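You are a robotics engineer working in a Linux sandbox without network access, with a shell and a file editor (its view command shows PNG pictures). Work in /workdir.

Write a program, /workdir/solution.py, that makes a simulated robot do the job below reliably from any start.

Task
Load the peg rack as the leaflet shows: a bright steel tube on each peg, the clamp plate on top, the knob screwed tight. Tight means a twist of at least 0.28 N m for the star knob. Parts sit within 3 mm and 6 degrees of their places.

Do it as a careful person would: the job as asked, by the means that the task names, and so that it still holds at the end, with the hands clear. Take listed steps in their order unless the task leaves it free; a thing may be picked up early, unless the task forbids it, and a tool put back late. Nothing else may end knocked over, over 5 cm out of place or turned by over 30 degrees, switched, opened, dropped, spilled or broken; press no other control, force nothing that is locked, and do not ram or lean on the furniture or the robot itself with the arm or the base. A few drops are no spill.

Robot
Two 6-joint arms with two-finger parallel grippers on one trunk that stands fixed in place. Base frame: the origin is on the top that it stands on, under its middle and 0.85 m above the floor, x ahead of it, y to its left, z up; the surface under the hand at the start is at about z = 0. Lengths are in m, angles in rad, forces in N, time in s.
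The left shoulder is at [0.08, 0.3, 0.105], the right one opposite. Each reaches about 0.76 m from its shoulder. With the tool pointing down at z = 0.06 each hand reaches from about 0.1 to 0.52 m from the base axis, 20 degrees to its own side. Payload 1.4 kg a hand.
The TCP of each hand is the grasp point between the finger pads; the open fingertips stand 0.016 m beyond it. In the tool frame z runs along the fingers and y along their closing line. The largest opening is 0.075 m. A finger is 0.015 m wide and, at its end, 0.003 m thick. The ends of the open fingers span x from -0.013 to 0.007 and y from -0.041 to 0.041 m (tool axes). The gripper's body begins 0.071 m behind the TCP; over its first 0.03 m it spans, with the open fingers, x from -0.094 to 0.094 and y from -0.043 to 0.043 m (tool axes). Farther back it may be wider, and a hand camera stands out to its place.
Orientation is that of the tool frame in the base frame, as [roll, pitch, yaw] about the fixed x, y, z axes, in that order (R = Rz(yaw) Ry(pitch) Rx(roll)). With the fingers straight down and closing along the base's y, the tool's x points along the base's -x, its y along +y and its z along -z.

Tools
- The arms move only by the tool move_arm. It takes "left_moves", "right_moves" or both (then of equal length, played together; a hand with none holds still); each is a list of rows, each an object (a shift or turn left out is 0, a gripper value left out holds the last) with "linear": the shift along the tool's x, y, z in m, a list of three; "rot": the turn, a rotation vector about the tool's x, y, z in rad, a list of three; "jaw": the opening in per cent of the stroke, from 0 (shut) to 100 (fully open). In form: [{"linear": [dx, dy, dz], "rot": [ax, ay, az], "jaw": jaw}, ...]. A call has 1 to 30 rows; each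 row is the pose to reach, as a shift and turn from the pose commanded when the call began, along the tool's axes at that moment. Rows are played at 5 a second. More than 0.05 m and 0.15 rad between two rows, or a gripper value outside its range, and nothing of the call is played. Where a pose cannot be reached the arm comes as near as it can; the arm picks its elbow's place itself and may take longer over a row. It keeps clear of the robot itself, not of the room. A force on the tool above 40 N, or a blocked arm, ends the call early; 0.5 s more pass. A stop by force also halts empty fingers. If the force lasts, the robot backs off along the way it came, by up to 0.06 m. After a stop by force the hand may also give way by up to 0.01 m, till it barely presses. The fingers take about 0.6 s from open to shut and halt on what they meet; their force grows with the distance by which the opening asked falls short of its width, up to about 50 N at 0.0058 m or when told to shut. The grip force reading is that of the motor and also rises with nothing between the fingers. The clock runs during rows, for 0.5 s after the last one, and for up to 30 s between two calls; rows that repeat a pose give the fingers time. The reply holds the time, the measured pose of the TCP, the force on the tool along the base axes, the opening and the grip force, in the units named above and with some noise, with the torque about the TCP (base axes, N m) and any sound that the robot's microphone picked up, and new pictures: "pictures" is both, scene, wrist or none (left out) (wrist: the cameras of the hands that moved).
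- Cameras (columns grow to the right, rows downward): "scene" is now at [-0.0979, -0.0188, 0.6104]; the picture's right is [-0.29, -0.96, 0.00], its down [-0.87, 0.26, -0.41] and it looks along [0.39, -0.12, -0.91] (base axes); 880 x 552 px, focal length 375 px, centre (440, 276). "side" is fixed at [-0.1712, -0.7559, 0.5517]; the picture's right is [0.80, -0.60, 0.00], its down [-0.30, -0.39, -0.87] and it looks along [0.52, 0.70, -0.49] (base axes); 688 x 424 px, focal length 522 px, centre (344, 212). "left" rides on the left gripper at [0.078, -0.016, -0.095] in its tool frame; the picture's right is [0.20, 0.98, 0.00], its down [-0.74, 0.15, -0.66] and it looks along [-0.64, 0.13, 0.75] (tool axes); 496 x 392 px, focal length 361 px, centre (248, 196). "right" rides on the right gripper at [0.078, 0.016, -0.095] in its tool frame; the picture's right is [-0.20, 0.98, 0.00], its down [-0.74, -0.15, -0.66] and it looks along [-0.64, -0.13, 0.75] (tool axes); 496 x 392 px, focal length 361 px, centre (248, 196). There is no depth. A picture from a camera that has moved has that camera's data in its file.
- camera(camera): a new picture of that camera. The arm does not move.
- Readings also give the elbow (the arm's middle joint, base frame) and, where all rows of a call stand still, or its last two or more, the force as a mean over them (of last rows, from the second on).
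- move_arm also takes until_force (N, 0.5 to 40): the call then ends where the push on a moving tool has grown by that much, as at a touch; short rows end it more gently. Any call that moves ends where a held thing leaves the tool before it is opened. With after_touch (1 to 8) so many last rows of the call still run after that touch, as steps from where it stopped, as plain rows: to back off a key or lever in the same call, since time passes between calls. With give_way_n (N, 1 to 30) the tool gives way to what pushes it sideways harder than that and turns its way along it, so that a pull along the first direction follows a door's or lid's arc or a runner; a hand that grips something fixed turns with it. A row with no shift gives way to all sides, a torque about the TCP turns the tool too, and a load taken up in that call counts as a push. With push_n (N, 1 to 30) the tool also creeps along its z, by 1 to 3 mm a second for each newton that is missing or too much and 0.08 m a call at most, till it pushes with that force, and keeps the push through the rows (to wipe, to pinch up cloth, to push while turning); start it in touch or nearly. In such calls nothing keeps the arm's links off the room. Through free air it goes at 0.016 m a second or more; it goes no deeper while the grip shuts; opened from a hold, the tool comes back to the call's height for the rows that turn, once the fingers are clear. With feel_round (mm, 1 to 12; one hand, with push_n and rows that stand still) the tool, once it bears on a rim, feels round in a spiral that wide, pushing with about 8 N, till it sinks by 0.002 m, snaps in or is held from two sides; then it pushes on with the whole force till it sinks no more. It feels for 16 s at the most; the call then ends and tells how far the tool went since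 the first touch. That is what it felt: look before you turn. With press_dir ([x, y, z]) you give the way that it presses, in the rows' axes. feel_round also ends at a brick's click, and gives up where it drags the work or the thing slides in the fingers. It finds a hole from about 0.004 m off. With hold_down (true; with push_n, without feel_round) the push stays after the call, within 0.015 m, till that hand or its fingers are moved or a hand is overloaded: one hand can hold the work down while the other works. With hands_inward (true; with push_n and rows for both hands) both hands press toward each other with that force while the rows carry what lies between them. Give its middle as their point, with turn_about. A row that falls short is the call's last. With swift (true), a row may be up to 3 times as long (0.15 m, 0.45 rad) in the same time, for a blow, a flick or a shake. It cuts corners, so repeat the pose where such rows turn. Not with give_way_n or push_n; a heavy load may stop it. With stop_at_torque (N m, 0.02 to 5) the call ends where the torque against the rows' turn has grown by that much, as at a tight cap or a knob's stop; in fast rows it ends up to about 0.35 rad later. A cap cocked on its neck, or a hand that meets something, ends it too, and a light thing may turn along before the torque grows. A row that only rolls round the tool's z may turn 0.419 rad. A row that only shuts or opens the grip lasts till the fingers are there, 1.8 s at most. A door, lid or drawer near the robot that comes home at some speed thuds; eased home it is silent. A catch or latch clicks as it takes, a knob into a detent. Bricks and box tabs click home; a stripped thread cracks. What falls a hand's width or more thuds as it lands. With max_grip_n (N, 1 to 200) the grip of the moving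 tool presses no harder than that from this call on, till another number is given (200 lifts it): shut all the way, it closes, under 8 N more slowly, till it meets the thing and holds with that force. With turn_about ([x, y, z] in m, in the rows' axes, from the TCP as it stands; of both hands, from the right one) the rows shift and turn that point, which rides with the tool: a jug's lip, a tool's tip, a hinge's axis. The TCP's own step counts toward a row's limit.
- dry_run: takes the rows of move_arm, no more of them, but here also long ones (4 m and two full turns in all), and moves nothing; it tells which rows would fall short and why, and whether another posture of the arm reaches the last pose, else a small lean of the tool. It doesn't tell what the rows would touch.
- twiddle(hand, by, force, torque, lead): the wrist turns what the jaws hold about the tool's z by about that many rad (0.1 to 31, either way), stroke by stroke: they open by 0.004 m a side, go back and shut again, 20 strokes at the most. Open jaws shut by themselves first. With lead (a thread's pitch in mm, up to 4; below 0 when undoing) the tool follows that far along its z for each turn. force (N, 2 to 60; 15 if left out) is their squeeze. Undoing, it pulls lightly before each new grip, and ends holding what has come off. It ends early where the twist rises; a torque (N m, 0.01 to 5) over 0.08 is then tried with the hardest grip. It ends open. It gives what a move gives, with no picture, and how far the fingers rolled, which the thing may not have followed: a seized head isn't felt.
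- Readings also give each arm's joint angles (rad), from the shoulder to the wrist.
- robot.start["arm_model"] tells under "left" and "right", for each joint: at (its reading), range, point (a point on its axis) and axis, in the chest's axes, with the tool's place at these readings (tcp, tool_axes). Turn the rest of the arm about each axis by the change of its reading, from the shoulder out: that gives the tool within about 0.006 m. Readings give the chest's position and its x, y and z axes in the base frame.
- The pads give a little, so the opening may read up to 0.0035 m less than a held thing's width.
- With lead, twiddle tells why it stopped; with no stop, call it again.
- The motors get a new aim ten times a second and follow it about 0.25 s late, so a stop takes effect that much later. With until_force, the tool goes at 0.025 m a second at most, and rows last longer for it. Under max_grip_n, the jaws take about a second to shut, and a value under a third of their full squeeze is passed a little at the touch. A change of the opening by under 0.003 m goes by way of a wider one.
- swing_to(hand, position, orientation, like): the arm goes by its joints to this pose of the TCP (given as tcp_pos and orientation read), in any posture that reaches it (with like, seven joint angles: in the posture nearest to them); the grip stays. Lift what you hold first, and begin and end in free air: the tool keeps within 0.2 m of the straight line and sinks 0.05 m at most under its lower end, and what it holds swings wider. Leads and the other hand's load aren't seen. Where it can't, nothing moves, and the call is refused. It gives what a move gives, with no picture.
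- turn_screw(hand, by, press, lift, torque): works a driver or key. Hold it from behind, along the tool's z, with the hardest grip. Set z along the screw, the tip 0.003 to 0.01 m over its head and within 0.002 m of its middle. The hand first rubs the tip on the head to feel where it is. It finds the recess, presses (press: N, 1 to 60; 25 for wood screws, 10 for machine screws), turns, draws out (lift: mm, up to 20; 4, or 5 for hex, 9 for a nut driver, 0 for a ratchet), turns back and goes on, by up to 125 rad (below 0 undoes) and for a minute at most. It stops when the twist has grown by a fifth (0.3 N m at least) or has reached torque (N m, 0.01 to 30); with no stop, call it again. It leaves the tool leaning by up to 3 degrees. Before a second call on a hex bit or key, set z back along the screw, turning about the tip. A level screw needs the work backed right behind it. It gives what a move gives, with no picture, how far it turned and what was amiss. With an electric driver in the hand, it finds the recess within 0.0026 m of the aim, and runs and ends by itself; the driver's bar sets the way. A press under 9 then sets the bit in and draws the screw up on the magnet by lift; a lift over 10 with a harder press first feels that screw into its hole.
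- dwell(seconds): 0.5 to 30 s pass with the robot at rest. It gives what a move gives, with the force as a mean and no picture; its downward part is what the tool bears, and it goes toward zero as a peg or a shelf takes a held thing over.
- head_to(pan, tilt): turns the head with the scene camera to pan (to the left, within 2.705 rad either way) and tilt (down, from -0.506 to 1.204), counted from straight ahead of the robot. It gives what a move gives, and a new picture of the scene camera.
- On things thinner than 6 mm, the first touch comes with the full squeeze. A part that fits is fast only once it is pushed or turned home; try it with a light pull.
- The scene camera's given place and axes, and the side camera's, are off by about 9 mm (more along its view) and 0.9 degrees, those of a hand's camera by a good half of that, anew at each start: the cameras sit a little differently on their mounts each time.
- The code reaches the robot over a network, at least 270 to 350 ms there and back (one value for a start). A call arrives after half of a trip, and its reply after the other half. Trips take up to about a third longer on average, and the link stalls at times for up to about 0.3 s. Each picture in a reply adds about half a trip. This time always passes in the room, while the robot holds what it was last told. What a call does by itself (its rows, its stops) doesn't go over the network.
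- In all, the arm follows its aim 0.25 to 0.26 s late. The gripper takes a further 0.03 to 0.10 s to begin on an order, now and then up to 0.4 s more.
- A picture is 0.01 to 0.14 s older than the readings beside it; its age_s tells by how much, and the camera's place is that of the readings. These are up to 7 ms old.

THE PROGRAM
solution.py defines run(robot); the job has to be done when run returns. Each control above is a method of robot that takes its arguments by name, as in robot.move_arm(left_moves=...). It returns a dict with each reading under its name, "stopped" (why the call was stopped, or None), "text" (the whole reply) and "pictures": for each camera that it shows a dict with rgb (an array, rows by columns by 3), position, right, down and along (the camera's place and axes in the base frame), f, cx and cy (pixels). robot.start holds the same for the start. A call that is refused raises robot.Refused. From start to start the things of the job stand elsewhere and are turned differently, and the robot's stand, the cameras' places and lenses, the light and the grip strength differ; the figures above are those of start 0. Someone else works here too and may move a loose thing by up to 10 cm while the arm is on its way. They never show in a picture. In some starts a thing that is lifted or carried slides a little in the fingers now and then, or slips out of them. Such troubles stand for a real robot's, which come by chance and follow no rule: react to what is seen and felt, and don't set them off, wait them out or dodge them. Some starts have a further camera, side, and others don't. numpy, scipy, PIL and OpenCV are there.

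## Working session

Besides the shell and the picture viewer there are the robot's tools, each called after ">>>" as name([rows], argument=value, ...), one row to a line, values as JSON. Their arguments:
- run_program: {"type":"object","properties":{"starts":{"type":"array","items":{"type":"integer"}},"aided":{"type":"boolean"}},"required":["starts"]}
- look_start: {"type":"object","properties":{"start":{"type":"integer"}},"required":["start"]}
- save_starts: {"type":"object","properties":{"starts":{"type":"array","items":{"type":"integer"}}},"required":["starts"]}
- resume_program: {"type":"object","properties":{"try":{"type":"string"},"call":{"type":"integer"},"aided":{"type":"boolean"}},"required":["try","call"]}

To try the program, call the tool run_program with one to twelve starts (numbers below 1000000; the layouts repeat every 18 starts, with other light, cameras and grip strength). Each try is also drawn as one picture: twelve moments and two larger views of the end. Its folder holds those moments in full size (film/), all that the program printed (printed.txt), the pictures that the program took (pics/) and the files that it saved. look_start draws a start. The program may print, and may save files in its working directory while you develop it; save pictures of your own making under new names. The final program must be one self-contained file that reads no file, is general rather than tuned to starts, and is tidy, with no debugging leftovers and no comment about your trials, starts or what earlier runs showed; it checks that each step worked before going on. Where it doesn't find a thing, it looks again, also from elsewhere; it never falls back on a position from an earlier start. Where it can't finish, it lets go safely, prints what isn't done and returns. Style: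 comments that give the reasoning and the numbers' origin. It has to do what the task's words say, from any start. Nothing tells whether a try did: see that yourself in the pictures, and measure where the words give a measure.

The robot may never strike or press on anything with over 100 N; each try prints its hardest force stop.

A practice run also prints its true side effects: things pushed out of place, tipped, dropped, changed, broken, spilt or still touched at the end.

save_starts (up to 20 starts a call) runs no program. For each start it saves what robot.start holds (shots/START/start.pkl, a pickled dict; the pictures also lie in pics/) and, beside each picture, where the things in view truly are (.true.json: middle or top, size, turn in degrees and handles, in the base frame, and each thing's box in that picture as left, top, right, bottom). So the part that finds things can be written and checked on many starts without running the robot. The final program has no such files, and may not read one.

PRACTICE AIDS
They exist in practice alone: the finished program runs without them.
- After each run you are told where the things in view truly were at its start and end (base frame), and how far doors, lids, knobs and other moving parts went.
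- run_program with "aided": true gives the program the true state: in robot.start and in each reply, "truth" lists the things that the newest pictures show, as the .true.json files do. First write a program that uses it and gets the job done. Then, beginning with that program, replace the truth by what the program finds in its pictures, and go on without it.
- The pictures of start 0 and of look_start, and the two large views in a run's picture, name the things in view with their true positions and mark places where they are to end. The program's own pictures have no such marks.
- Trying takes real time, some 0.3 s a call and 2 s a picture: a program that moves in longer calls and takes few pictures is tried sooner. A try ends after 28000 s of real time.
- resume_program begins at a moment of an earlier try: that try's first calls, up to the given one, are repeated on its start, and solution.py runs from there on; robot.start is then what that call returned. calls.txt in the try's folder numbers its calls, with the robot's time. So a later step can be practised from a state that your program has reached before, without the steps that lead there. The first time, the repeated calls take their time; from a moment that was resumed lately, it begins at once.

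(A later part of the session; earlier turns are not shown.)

```bash
cd /workdir && ls && wc -l src/*.py dev/* | tail -40 && cat src/a_geom.py src/b_shapes.py
```

```text
__pycache__
dev
pics
runs
shots
solution.py
src
start0
v
    72 src/a_geom.py
   204 src/b_shapes.py
   184 src/c_view.py
   186 src/d_bench.py
   260 src/e_arm.py
   181 src/f_plan.py
   401 src/g_job.py
     3 dev/L
    82 dev/base0.py
     6 dev/build.sh
    48 dev/cal1.py
    55 dev/cal2.py
    34 dev/cal3.py
    60 dev/cal4.py
    63 dev/cal5.py
    64 dev/dbg.py
    25 dev/err1.py
    25 dev/err2.py
    38 dev/err3.py
   106 dev/err4.pkl
    18 dev/err4.py
    18 dev/err5.py
    39 dev/ex1.py
    57 dev/ex2.py
    46 dev/ex3.py
    52 dev/ex4.py
    31 dev/ex5.py
    19 dev/kin.py
    30 dev/mock.py
    12 dev/mont.py
     9 dev/rel.py
     9 dev/summ.py
    17 dev/t1.py
    19 dev/t2.py
    22 dev/t3.py
     9 dev/t4.py
    19 dev/tr.py
     3 dev/util.py
   129 dev/vis0.py
  2655 total
"""Load the peg rack: a bright tube on each peg, the clamp plate on top, the star knob tight.

The head camera finds the things. The hand cameras then measure each part just before it is
gripped, and measure part and rack in one picture just before they are joined. Every view of the
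rack also calibrates the arm, whose readings are some millimetres and degrees off. Each round
begins with a new look at the bench, so a part that was moved, missed or dropped is simply taken
again from where it then lies.

Lengths are in metres and angles in radians. A pose is a 4 x 4 matrix in the base frame.
"""
import cv2
import numpy as np
from numpy.linalg import inv, norm
from scipy.ndimage import distance_transform_edt, gaussian_filter1d, map_coordinates
from scipy.spatial.transform import Rotation

MM = 0.001
X, Y, Z = range(3)


class Setback(Exception):
    """A step did not work; the round is given up and the bench is looked at anew."""


# ---------------------------------------------------------------------------------- geometry

def shift(x=0.0, y=0.0, z=0.0):
    """A translation, or a stack of them."""
    T = np.tile(np.eye(4), np.broadcast(x, y, z).shape + (1, 1))
    T[..., X, 3], T[..., Y, 3], T[..., Z, 3] = x, y, z
    return T


def turn(axis, angle):
    """A rotation about a coordinate axis, or a stack of them."""
    T = np.tile(np.eye(4), np.shape(angle) + (1, 1))
    i, j = (axis + 1) % 3, (axis + 2) % 3
    T[..., i, i] = T[..., j, j] = np.cos(angle)
    T[..., j, i], T[..., i, j] = np.sin(angle), -np.sin(angle)
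    return T


def pose(position, rotation):
    T = shift(*position)
    T[:3, :3] = rotation
    return T


def nudge(x):
    """The pose given by a shift and a rotation vector."""
    return pose(x[:3], Rotation.from_rotvec(x[3:6]).as_matrix())


def change(A, B):
    """Shift and rotation vector that lead from pose A to pose B, in the axes of A."""
    D = inv(A) @ B
    return np.r_[D[:3, 3], Rotation.from_matrix(D[:3, :3]).as_rotvec()]


def apply(T, points):
    return points @ np.swapaxes(T[..., :3, :3], -1, -2) + T[..., None, :3, 3]


def around(count):
    """Unit vectors evenly spread round a circle."""
    angles = np.arange(count) * 2 * np.pi / count
    return np.c_[np.cos(angles), np.sin(angles)]


DOWN = turn(Y, np.pi)


# ------------------------------------------------------------------------ shapes of the things

# What sets the inner side of an edge off from the outer one, as weights of red, green and blue.
ANY, BRIGHT, DARK, BLUE, RED, GREEN, ON_GREEN = range(7)
CUES = np.array([(0, 0, 0), (.5, .5, .5), (-.5, -.5, -.5), (-1, 0, 1), (1, -.5, -.5),
                 (-1, 2, -1), (1, -2, 1)], np.float32)
NEAR, FAR = 1, -1   # an edge that counts only where it faces the camera, or faces away from it


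class Shape:
    """The edges that a thing shows in a picture. It is built in mm, with its axis along z."""

    def __init__(self, middle=0.0, outline_only=False):
        self.middle, self.outline_only = middle, outline_only
        self.solids = np.zeros((0, 5))   # cylinders that hide edges: x, y, radius, from z, to z
        self.walls = np.zeros((0, 6))    # points on cylinder flanks: x, y, z, radius, side, cue
        self.marks = np.zeros((0, 11))   # fixed edge points: place, tangent, outward, facing, cue

    def solid(self, radius, low, high, at=(0, 0)):
        row = np.array([*at, radius, low - self.middle, high - self.middle]) * MM
        self.solids = np.vstack([self.solids, row])

    def wall(self, radius, low, high, cue, count, at=(0, 0)):
        for z in np.linspace(low, high, 2 * count + 1)[1::2] - self.middle:
            rows = [[*np.array([*at, z, radius]) * MM, side, cue] for side in (-1, 1)]
            self.walls = np.vstack([self.walls, rows])

    def mark(self, place, z, outward, cue, facing=0):
        row = [*np.array([*place, z - self.middle]) * MM, -outward[1], outward[0], 0,
               *outward, 0, facing, cue]
        self.marks = np.vstack([self.marks, row])

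    def ring(self, radius, z, cue, count, at=(0, 0), facing=0):
        for outward in around(count):
            self.mark(at + radius * outward, z, outward, cue, facing)

    def edges(self, eye):
        """Edge points, tangents, outward directions and cues as seen from the point eye."""
        marks, walls = self.marks, self.walls
        away = eye[:2] - walls[:, :2]
        ratio = walls[:, 3] / (norm(away, axis=1) + 1e-9)
        angle = np.arctan2(away[:, 1], away[:, 0]) + walls[:, 4] * np.arccos(np.minimum(ratio, 1))
        flank = np.c_[np.cos(angle), np.sin(angle), 0 * angle]
        points = np.r_[marks[:, :3], walls[:, :3] + walls[:, 3:4] * flank]
        tangents = np.r_[marks[:, 3:6], np.tile([0, 0, 1.0], (len(walls), 1))]
        outward = np.r_[marks[:, 6:9], flank]
        facing = np.sum((eye - marks[:, :3]) * marks[:, 6:9], 1)
        shown = np.r_[marks[:, 9] * facing >= 0, ratio < 0.77]
        return points, tangents, outward, np.r_[marks[:, 10], walls[:, 5]].astype(int), shown

    def hides(self, eye, points, slack=0.3 * MM):
        """Whether the line of sight from eye to each point runs through one of the solids."""
        solids, ray = self.solids, (points - eye)[:, None]
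        start = eye[:2] - solids[:, :2]
        a = ray[..., X] ** 2 + ray[..., Y] ** 2 + 1e-12
        b = ray[..., X] * start[:, X] + ray[..., Y] * start[:, Y]
        square = b * b - a * ((start ** 2).sum(1) - (solids[:, 2] - slack) ** 2)
        root, rise = np.sqrt(np.maximum(square, 0)), ray[..., Z] + 1e-12
        low, high = (solids[:, 3] + slack - eye[Z]) / rise, (solids[:, 4] - slack - eye[Z]) / rise
        enter = np.maximum(np.maximum((-b - root) / a, np.minimum(low, high)), 0)
        leave = np.minimum(np.minimum((-b + root) / a, np.maximum(low, high)), 1)
        return ((square > 0) & (enter < leave)).any(1)


# The sizes below are those of the kit, measured by fitting these shapes to close pictures.
BOARD_HALF, BOARD_TOP = np.array([0.31, 0.08]), 0.012
PEGS = 50 * around(6)                                   # mm; the plate's pads lie on the same circle
DISC_TOP, PEG_TOP, STUD_TOP = 0.010, 0.034, 0.114       # above the rack's foot


def board_shape():
    shape = Shape()
    for k, outward in enumerate(around(4)):
        along = np.array([-outward[1], outward[0]])
        for t in np.linspace(-0.9, 0.9, 50 if k % 2 else 16):
            place = (outward + t * along) * BOARD_HALF / MM
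            shape.mark(place, 0, outward, GREEN, FAR)
            shape.mark(place, -5, outward, GREEN, NEAR)   # the side face fades to black
    return shape


def rack_shape():
    shape = Shape()
    shape.solid(71.5, 0, 9.5)
    shape.ring(72, 8.6, ON_GREEN, 90, facing=FAR)
    shape.ring(71.8, 1.3, ON_GREEN, 90, facing=NEAR)
    for peg in PEGS:
        shape.solid(11.25, 10, 31.2, peg)
        shape.solid(8.2, 30, 34, peg)
        shape.ring(11.25, 11, BLUE, 20, peg, NEAR)
        shape.wall(11.25, 12, 31, BLUE, 4, peg)
        shape.ring(11.25, 31.2, BLUE, 20, peg, FAR)
        shape.ring(8.2, 34, ANY, 16, peg, NEAR)
    shape.solid(7, 9, 70)
    shape.wall(7, 12, 70, ANY, 12)
    shape.ring(7, 70, ANY, 12, facing=NEAR)
    shape.solid(5, 70, 112)
    shape.wall(5, 78, 111, ANY, 12)
    shape.ring(4, 114, ANY, 14, facing=NEAR)
    shape.ring(5, 113, ANY, 14, facing=FAR)
    return shape


def tube_shape():
    shape = Shape(middle=30)
    shape.solid(15.7, 0.5, 59.5)
    shape.wall(15.7, 0, 60, ANY, 16)
    for z in (0.5, 59.5):
        shape.ring(15.7, z, ANY, 32)
        shape.ring(11.8, z, DARK, 32)
    return shape


def plate_shape():
    shape = Shape(middle=19)
    shape.solid(16, 10, 38)
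    shape.wall(16, 17, 38, ANY, 4)
    shape.ring(16, 38, ANY, 36)
    shape.ring(5.4, 38, DARK, 20)
    for pad, along in zip(PEGS, around(6)):
        shape.solid(15.5, 10, 16, pad)
        shape.ring(15.5, 16, ANY, 28, pad)
        for reach in (21, 31):
            shape.solid(7, 10, 15.7, reach * along)
        for reach in np.linspace(18, 33, 5):
            for side in (-1, 1):
                outward = side * np.array([-along[1], along[0]])
                shape.mark(reach * along + 7.1 * outward, 15.7, outward, BRIGHT)
    return shape


def knob_shape():
    # Red on red shows no edge, so only the outline counts, and the dark mouth of the thread.
    shape = Shape(middle=16, outline_only=True)
    shape.solid(12.8, 0, 17)
    shape.wall(12.8, 1, 15, RED, 6)
    shape.ring(12.8, 0, RED, 30)
    shape.ring(4.8, 0, DARK, 12)
    shape.solid(17.3, 17.5, 29)
    for k, lobe in enumerate(14.9 * around(7)):
        shape.solid(6.4, 17.5, 29, lobe)
        shape.wall(6.4, 18, 28.5, RED, 5, lobe)
        for angle in k * 2 * np.pi / 7 + np.linspace(-0.7, 0.7, 5):
            outward = np.array([np.cos(angle), np.sin(angle)])
            for z in (17.5, 29):
                shape.mark(lobe + 6.4 * outward, z, outward, RED)
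    return shape


def resting(height, lean=0.0, headings=(0,), spins=(0,)):
    """Poses in which a part can rest: its middle so high over the ground, its axis so leaning."""
    return [shift(z=height) @ turn(Z, heading) @ turn(Y, lean) @ turn(Z, spin)
            for heading in headings for spin in spins]


class Kind:
    """One kind of thing: how it looks, the room that it takes, how it rests and is gripped.

    bulk: cylinders round it, in mm from its foot. grip: the point of its axis, over its middle,
    that goes between the fingers, beyond the TCP by beyond, and lower by slant for each radian
    of tilt. tilts: the angles, in degrees, that the fingers may make with its axis.
    """

    def __init__(self, name, shape, bulk, height=0.0, width=0.0, rests=(),
                 grip=0.0, beyond=0.0, slant=0.0, tilts=(), pivot=0.08, seated=0.005):
        self.name, self.shape, self.height, self.width, self.rests = name, shape, height, width, rests
        self.grip, self.beyond, self.slant, self.tilts = grip, beyond, slant, tilts
        self.pivot, self.seated = pivot, seated
        self.tries = 8 if name=='star knob' else 3
        self.bulk = np.array(bulk) * MM - [0, 0, 0, height / 2, height / 2]


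COMPASS = np.arange(24) * np.pi / 12
BOARD = board_shape()
RACK = Kind("peg rack", rack_shape(),
            [(0, 0, 72, 0, 10), (0, 0, 6, 0, 114)] + [(*peg, 11.3, 0, 34) for peg in PEGS])
TUBE = Kind("tube", tube_shape(), [(0, 0, 15.5, 0, 60)], 0.060, 0.031,
            resting(0.030) + resting(0.0155, np.pi / 2, COMPASS[:12]),
            grip=0.018, beyond=0.005, slant=0.003, tilts=(-55, -45, -35, -18, 0, 18, 35, 45, 55))
PLATE = Kind("clamp plate", plate_shape(), [(0, 0, 16, 0, 38), (0, 0, 65.5, 0, 16)], 0.038, 0.032,
             resting(0.019, spins=np.arange(8) * np.pi / 24),
             grip=0.011, beyond=0.005, tilts=(-24, -12, 0, 12, 24))
# The knob stands on its stem or its head, leans on both, or lies on two of its lobes.
KNOB = Kind("star knob", knob_shape(), [(0, 0, 13, 0, 16), (0, 0, 21.3, 16, 32)], 0.032, 0.041,
            resting(0.016, spins=np.arange(4) * np.pi / 14)
            + resting(0.019, 1.12, COMPASS, [np.pi / 7])
            + resting(0.021, np.pi / 2, COMPASS, [np.pi / 7])
            + resting(0.016, np.pi, spins=np.arange(4) * np.pi / 14),
            grip=0.006, beyond=0.001, tilts=(-55, -45, -35, -20, 0, 20, 35, 45, 55), pivot=0.015, seated=0.0035)


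class Thing:
    def __init__(self, kind, T):
        self.kind, self.T = kind, T

    @property
    def place(self):
        return self.T[:3, 3]

    def moved(self, x):
        """Its pose after a shift x[:3], a lean x[3:5] about its middle and a spin x[5] about its axis."""
        return shift(*self.place) @ nudge(np.r_[x[:5], 0]) @ shift(*-self.place) @ self.T @ turn(Z, x[5])
```

```bash
cd /workdir && cat src/c_view.py src/d_bench.py
```

```text
# ---------------------------------------------------------------------------------- pictures

TABLE_LEVEL = 160.0   # pictures are scaled so that the bare table is a neutral grey of this level
MARGIN = 160          # pixels of blank round the edge fields, over twice the widest search


class Edges:
    """The points of some shapes' edges that a picture should show."""

    def __init__(self, rows):
        self.points, self.pixels, self.normals, self.cues, self.body = map(np.concatenate, zip(*rows))


class View:
    """A picture, with the pose of its camera."""

    def __init__(self, picture):
        image = picture["rgb"].astype(np.float32)
        sample = image[::4, ::4].reshape(-1, 3)
        low, high = sample.min(1), sample.max(1)
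        greenish = sample[:, 1] > 1.03 * np.maximum(sample[:, 0], sample[:, 2])
        table = sample[(high < 245) & (low > 70) & (low > 0.62 * high) & ~greenish]
        self.image = image * np.float32(TABLE_LEVEL / np.median(table, 0) if len(table) > 50 else 1)
        self.focal = picture["f"]
        self.centre = np.array([picture["cx"], picture["cy"]]) - 0.5   # array indices are pixel middles
        U, _, V = np.linalg.svd(np.array([picture["right"], picture["down"], picture["along"]]).T)
        self.pose = pose(picture["position"], U @ V)
        self.free = np.ones(image.shape[:2], bool)
        self.fields = {}

    def pixels(self, points):
        """Where points, given in the camera's frame, lie in the picture."""
        return points[..., :2] / np.maximum(points[..., 2:], 1e-3) * self.focal + self.centre

    def project(self, points):
        return self.pixels(apply(inv(self.pose), points))

    def rays(self, pixels):
        return (pixels - self.centre) / self.focal @ self.pose[:3, :2].T + self.pose[:3, Z]

    def nearest(self, pixel, place):
        """The point on a pixel's ray that is nearest to a place whose height is well known."""
        weights, ray, eye = np.array([1, 1, 25]), self.rays(pixel), self.pose[:3, 3]
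        return eye + ray * (weights * ray @ (place - eye)) / (weights * ray @ ray)

    def ground(self, pixels, z):
        """Where the rays through pixels meet the level z."""
        rays = self.rays(pixels)
        return self.pose[:3, 3] + rays * (z - self.pose[Z, 3]) / np.minimum(rays[..., 2:], -1e-3)

    def lookup(self, array, pixels):
        rows, columns = self.free.shape
        return array[np.clip(pixels[..., 1] + 0.5, 0, rows - 1).astype(int),
                     np.clip(pixels[..., 0] + 0.5, 0, columns - 1).astype(int)]

    def shows(self, pixels):
        inside = (pixels > 2) & (pixels < np.array(self.free.shape[::-1]) - 3)
        return inside[..., 0] & inside[..., 1] & self.lookup(self.free, pixels)

    def cover(self, hulls, grow):
        """A mask of the convex hulls of sets of pixels, grown by so many pixels."""
        mask = np.zeros(self.free.shape, np.uint8)
        for hull in hulls:
            cv2.fillConvexPoly(mask, cv2.convexHull(np.clip(hull, -5000, 5000).round().astype(np.int32)), 1)
        return cv2.dilate(mask, np.ones((2 * grow + 1,) * 2, np.uint8)) > 0

    def silhouette(self, thing, grow):
        circle = around(12)
        hulls = [np.concatenate([np.c_[(x, y) + radius * circle, [z] * 12] for z in (low, high)])
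                 for x, y, radius, low, high in thing.kind.bulk]
        return self.cover([self.project(apply(thing.T, hull)) for hull in hulls], grow)

    def edges(self, shapes, poses, clip=True):
        """The edges in sight of shapes at these poses in the camera's frame."""
        rows, back = [], [inv(T) for T in poses]
        for k, (shape, T) in enumerate(zip(shapes, poses)):
            eye = back[k][:3, 3]
            points, tangents, outward, cues, shown = shape.edges(eye)
            across = np.cross(points - eye, tangents)
            across *= np.sign(np.sum(across * outward, 1, keepdims=True))
            across /= norm(across, axis=1, keepdims=True) + 1e-12
            if shape.outline_only:
                shown &= (cues == DARK) | ~shape.hides(eye, 2 * (points + 0.4 * MM * across) - eye)
            seen = apply(T, points)
            pixels = self.pixels(seen)
            if clip:
                shown &= self.shows(pixels)
            for other, B in zip(shapes, back):
                shown[shown] = ~other.hides(B[:3, 3], apply(B, seen[shown]))
            normals = (across @ T[:3, :3].T)[:, :2]
            normals /= norm(normals, axis=1, keepdims=True) + 1e-12
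            rows.append([a[shown] for a in (points, pixels, normals, cues, np.full(len(cues), k))])
        return Edges(rows)

    def hide(self, mask):
        self.free = self.free & ~mask
        for field in self.fields.values():
            field[MARGIN:-MARGIN, MARGIN:-MARGIN][mask] = 0

    def field(self, cue, blur):
        """Each pixel's edge direction as a complex number, short where the edge is faint."""
        if (cue, blur) not in self.fields:
            smooth = cv2.GaussianBlur(self.image, (0, 0), 0.8 * blur)
            slope = np.gradient(smooth, axis=1) + 1j * np.gradient(smooth, axis=0)
            faint = 3.0 / blur   # grey levels a pixel, well over the cameras' grain
            if cue == ANY:       # squaring drops the sign
                value = (slope ** 2).mean(2) / ((abs(slope) ** 2).mean(2) + faint ** 2)
            else:
                slope = slope @ CUES[cue]
                value = -slope / np.hypot(abs(slope), 2 * faint)
            self.fields[cue, blur] = np.pad(value * self.free, MARGIN).astype(np.complex64)
        return self.fields[cue, blur]

    def slide(self, edges, reach, blur):
        """The shift within reach pixels at which the picture bears the edges out best, and how
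        well it does: 1 at best, about 0 by chance."""
        steps = np.arange(-int(reach / blur), int(reach / blur) + 1) * blur
        shifts = np.stack(np.meshgrid(steps, steps), -1).reshape(-1, 2)
        size = np.array(self.free.shape[::-1])
        stride = np.array([1, size[0] + 2 * MARGIN])
        index = (np.clip(edges.pixels, -MARGIN / 2, size + MARGIN / 2) + MARGIN + 0.5).astype(int) @ stride
        scores = np.zeros(len(shifts))
        for cue in np.unique(edges.cues):
            mine = edges.cues == cue
            wanted = (edges.normals[mine] @ [1, -1j]) ** (2 if cue == ANY else 1)
            seen = self.field(cue, blur).take((shifts @ stride)[:, None] + index[mine])
            scores += (seen @ wanted.astype(np.complex64)).real
        return shifts[scores.argmax()], scores.max() / max(len(index), 1)

    def match(self, edges, reach):
        """How far along its normal each edge point's best edge lies, and a weight for that."""
        half = int(2.5 * reach + 3)
        steps, normals = np.arange(-half, half + 0.1, 0.5), edges.normals
        profile = 0
        for side in (-1, 0, 1):
            start = edges.pixels + side * normals[:, ::-1] * [1, -1]
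            grid = (start[:, None] + normals[:, None] * steps[:, None]).astype(np.float32)
            profile = profile + cv2.remap(self.image, grid, None, cv2.INTER_LINEAR,
                                          borderMode=cv2.BORDER_REPLICATE) / 3
        slope = -2 * gaussian_filter1d(profile, 1.2, axis=1, order=1, mode="nearest")
        strength = np.where((edges.cues == ANY)[:, None], norm(slope, axis=2),
                            np.einsum("nsc,nc->ns", slope, CUES[edges.cues]))
        a, b, c = strength[:, :-2], strength[:, 1:-1], strength[:, 2:]
        weight = ((b > a) & (b >= c) & (b > 2.5)) * b / (abs(b) + 12)
        best = np.argmax(weight * np.exp(-0.5 * (steps[1:-1] / reach) ** 2), 1)
        a, b, c, weight = (array[np.arange(len(best)), best] for array in (a, b, c, weight))
        peak = np.clip((a - c) / np.minimum(a - 2 * b + c, -1e-6), -1, 1)
        return steps[best + 1] + 0.25 * peak, weight

    def fit(self, shapes, poses, prior, start=None, reaches=(4, 3, 2, 1.5, 1, 1)):
        """Robust least squares for the x with which shapes at poses(x) lie on the picture's edges.

        prior is the covariance of x about zero. Returns x, its covariance, and for each shape
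        how many edge points were borne out to a pixel and what share of those in sight that is.
        """
        stiff = inv(prior)
        x = np.zeros(len(prior)) if start is None else np.array(start, float)
        for reach in reaches:
            edges = self.edges(shapes, poses(x))
            if len(edges.cues) < 8:
                return x, prior, np.zeros(len(shapes)), np.zeros(len(shapes))

            def along(x):
                T = np.array(poses(x))[edges.body]
                return np.sum(self.pixels(apply(T, edges.points[:, None])[:, 0]) * edges.normals, 1)

            offset, weight = self.match(edges, reach)
            J = (np.array([along(x + step) for step in 1e-5 * np.eye(len(x))]) - along(x)).T / 1e-5
            step = np.zeros(len(x))
            for scale in reach * np.array([1, 0.7, 0.5, 0.5]):
                JW = J.T * weight / (1 + ((offset - J @ step) / scale) ** 2) ** 2
                step = np.linalg.solve(JW @ J + stiff, JW @ offset - stiff @ x)
            x = x + step
        good = (weight > 0.2) & (abs(offset - J @ step) < 1)
        count = np.bincount(edges.body, good, len(shapes))
        share = count / np.maximum(np.bincount(edges.body, None, len(shapes)), 1)
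        return x, inv(JW @ J + stiff), count, share


def spread(*sigmas):
    """The covariance of independent errors of these sizes."""
    return np.diag(np.hstack(sigmas) ** 2.0)


# --------------------------------------------------------------------------------- the bench

class Bench:
    """What is known of the things on the bench, and how they are found in pictures."""

    def __init__(self):
        self.board = self.rack = None
        self.loose, self.mounted = [], []
        self.distance = None

    def level(self, place):
        """The height of the ground at places: that of the kit's board, or the table's."""
        local = (np.asarray(place)[..., :2] - self.board[:2, 3]) @ self.board[:2, :2]
        return np.where((abs(local) < BOARD_HALF).all(-1), BOARD_TOP, 0.0)

    def find_kit(self, view):
        """Finds the board and the rack on it. Returns how the camera truly sits, or None."""
        red, green, blue = np.moveaxis(cv2.blur(view.image, (3, 3)), 2, 0)
        rows, columns = np.nonzero((green > 1.25 * red) & (green > 1.15 * blue) & (green > 35))
        board = view.ground(np.c_[columns, rows], BOARD_TOP)[:, :2]
        board = board[within_reach(board)]
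        if len(board) < 3000:
            return None
        board = board[norm(board - np.median(board, 0), axis=1) < 0.45]
        axis = np.linalg.eigh(np.cov(board.T))[1][:, 1]
        heading = turn(Z, np.arctan2(axis[1], axis[0]))
        rows, columns = np.nonzero((blue > 1.6 * red) & (blue > 1.2 * green) & (blue > 70))
        pegs = view.ground(np.c_[columns, rows], BOARD_TOP + PEG_TOP - 0.008)[:, :2]
        pegs = pegs[(abs((pegs - board.mean(0)) @ heading[:2, :2]) < [0.2, 0.08]).all(1)]
        if len(pegs) < 100:
            return None
        kit = shift(*np.median(pegs, 0), BOARD_TOP) @ heading
        middle = view.project(kit[None, :3, 3])
        slid, _ = view.slide(view.edges([RACK.shape], [inv(view.pose) @ kit]), 30, 1)
        kit[:3, 3] = view.ground(middle + slid, BOARD_TOP)

        def flat(x):
            return shift(*x[:2]) @ turn(Z, x[2])

        def poses(x):
            board = inv(view.pose @ nudge(x[:6])) @ kit @ flat(x[6:9])
            return [board, board @ flat(x[9:])]

        # The camera is off by 9 mm and 0.9 degrees; the rack sits square in the board's middle.
        prior = spread([0.007, 0.007, 0.012], [0.012] * 3, [0.03, 0.03, 0.1], [0.002, 0.002, 0.02])
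        x, _, _, share = view.fit([BOARD, RACK.shape], poses, prior, reaches=(10, 7, 5, 3, 2, 1.5, 1, 1))
        if share.min() < 0.4:
            return None
        self.board = kit @ flat(x[6:9])
        self.rack = Thing(RACK, self.board @ flat(x[9:]))
        return nudge(x[:6])

    def refine(self, view, thing, others=(), slack=0.001, reaches=(3, 2, 1.5, 1, 1)):
        """Fits a resting thing to the picture. Returns its new pose and the share borne out."""
        kind, (x, y, z), back = thing.kind, thing.place, inv(view.pose)
        standing = abs(thing.T[Z, Z]) > 0.95
        # A standing tube or knob is plumb. The plate may lie askew over the edge of the board,
        # and so may whatever has fallen over.
        lean = 0.01 if standing and kind is not PLATE else 0.1
        prior = spread([0.01, 0.01, slack if lean < 0.1 else slack + 0.003], [lean, lean, 0.3], 0.5)

        def moved(v):
            return shift(x, y, z) @ nudge(v) @ shift(-x, -y, -z) @ thing.T @ turn(Z, v[6])

        shapes = [kind.shape] + [screen(other) for other in others]
        v, _, _, share = view.fit(shapes, lambda v: [back @ moved(v)] + [back @ other.T for other in others],
                                  prior, reaches=reaches)
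        return moved(v), share[0]

    def spot(self, view, kind, seeds, reach, blur):
        """Tries the kind's resting poses round some places. Returns the things that might be
        there, the likeliest first."""
        back, found = inv(view.pose), []
        for seed in seeds:
            for rest in kind.rests:
                T = shift(*seed[:2], self.level(seed)) @ rest
                slid, score = view.slide(view.edges([kind.shape], [back @ T], clip=False), reach, blur)
                if score > 0.25:
                    pixel = view.project(T[None, :3, 3])[0] + slid
                    for _ in range(2):   # it may come to rest on another level
                        T[:3, 3] = view.nearest(pixel, np.r_[T[:2, 3], rest[Z, 3] + self.level(T[:3, 3])])
                    found.append((score, Thing(kind, T)))
        return [thing for _, thing in sorted(found, key=lambda entry: -entry[0])]

    def pick_out(self, view, candidates, count, blur, slack):
        """Takes the best borne out of the candidates, one by one. What a thing covers is then
        hidden, so that no edge is explained twice."""
        tried, kept = [], []
        for thing in candidates:
            twins = sum(norm(thing.place - place) < 0.02 for place, _ in tried)
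            if twins < thing.kind.tries and len(tried) < (count + 3) * thing.kind.tries and looks_right(view, thing):
                place = thing.place.copy()
                thing.T, _ = self.refine(view, thing, slack=slack, reaches=blur * np.array([2, 1.5, 1]))
                tried.append((place, thing))
        left = [thing for _, thing in tried if looks_right(view, thing)]
        while left and len(kept) < count:
            scores = [view.slide(view.edges([thing.kind.shape], [inv(view.pose) @ thing.T], clip=False), 0, blur)[1]
                      for thing in left]
            thing = left.pop(int(np.argmax(scores)))
            thing.score = max(scores)
            if thing.score < LIKELY:
                break
            kept.append(thing)
            view.hide(view.silhouette(thing, 0))
            left = [other for other in left if norm(other.place - thing.place) > 0.025]
        return kept

    def search(self, view, kind, count, wanted):
        """Looks for up to count things of a kind, wherever wanted(places) holds."""
        # Blur by the scale of the picture, so that a tube is about 20 blurred pixels wide.
        distance = norm(view.ground(view.centre, 0) - view.pose[:3, 3])
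        blur = int(np.clip(round(view.focal * TUBE.width / distance / 20), 1, 3))
        reach = (20 if kind is PLATE else 10) * blur
        if kind is KNOB:
            _, _, sizes, seeds = cv2.connectedComponentsWithStats((is_red(view.image) & view.free).astype(np.uint8))
            seeds = seeds[1:][sizes[1:, cv2.CC_STAT_AREA] > 60 * blur ** 2]
        else:
            rows, columns = view.free.shape
            seeds = np.mgrid[reach:columns:2 * reach, reach:rows:2 * reach].reshape(2, -1).T.astype(float)
            edgy = abs(view.field(ANY, blur)[MARGIN:-MARGIN, MARGIN:-MARGIN]) > 0.5
            bright = view.image.min(2) > 0.7 * TABLE_LEVEL
            busy = cv2.blur((edgy & bright).astype(np.float32), (2 * reach + 9,) * 2)
            seeds = seeds[view.lookup(busy, seeds) > 0.03]
        seeds = view.ground(seeds, 0.025)
        seeds = seeds[wanted(seeds)]
        return self.pick_out(view, self.spot(view, kind, seeds, reach, blur), count, blur, 0.002)

    def map_clutter(self, view):
        """Maps what else stands about: all that is dark or coloured and no part of the kit.

        Things stand on the table, so a spot is taken up to the height to which the plumb line
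        over it keeps within such pixels. That includes what lies hidden behind them.
        """
        red, green, blue = np.moveaxis(cv2.blur(view.image, (3, 3)), 2, 0)
        known = np.any([view.silhouette(thing, 2) for thing in [self.rack] + self.mounted + self.loose], 0)
        board = (green > 1.15 * red) & (green > 1.1 * blue) & (green > 25)
        odd = (((green < 0.45 * TABLE_LEVEL) | (red > 1.4 * green)) & ~board & ~known).astype(np.uint8)
        odd = cv2.morphologyEx(cv2.morphologyEx(odd, cv2.MORPH_CLOSE, np.ones((3, 3))), cv2.MORPH_OPEN, np.ones((7, 7)))
        outlines = cv2.findContours(odd, cv2.RETR_EXTERNAL, cv2.CHAIN_APPROX_SIMPLE)[0]
        odd = cv2.drawContours(odd, outlines, -1, 1, -1) > 0
        pixels = view.project(CELLS.reshape(-1, 3)).reshape(CELLS.shape[:3] + (2,))
        inside = ((pixels > 0) & (pixels < view.free.shape[::-1])).all(-1)
        taken = np.logical_and.accumulate(view.lookup(odd | known, pixels) & inside, 2)
        taken &= view.lookup(odd, pixels[:, :, :1])
        # The leaflet, too pale to be mapped so, stands 0.3 m behind the rack; no part lies that far.
        taken |= (CELLS[..., X] > self.rack.place[X] + 0.3) & (CELLS[..., Z] < 0.27)
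        self.taken = taken  #D
        self.distance = CELL * np.where(taken, 0.5 - distance_transform_edt(taken), distance_transform_edt(~taken) - 0.5)


LIKELY = 0.25


def is_red(image):
    """The knob's bright red; the fixture board beside the kit is a much darker one."""
    return (image[..., 0] > 1.9 * image[..., 1:].max(-1)) & (image[..., 0] > 0.5 * TABLE_LEVEL)


def looks_right(view, thing):
    """Whether the picture shows the thing's colour where it would be: red, or bright steel."""
    inside = cv2.erode(view.silhouette(thing, 0).astype(np.uint8), np.ones((3, 3), np.uint8)) > 0
    colours = view.image[inside & view.free]
    if len(colours) < 30:
        return False
    if thing.kind is KNOB:
        return is_red(colours).mean() > 0.4
    return np.percentile(colours.min(1), 85) > 0.5 * TABLE_LEVEL


def screen(thing):
    """A shape that hides what the thing hides, with no edges of its own."""
    shape = Shape()
    shape.solids = thing.kind.shape.solids
    return shape


def within_reach(places):
    """Whether places lie before the robot, where one of its hands might get to them."""
    x, y = places[..., X], abs(places[..., Y])
    return (x > 0.02) & (np.hypot(x - 0.06, y - 0.3) < 0.66)


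CELL = 0.008
CELLS = np.moveaxis(np.mgrid[0:0.68:CELL, -0.96:0.96:CELL, 0:0.32:CELL], 0, -1)
```

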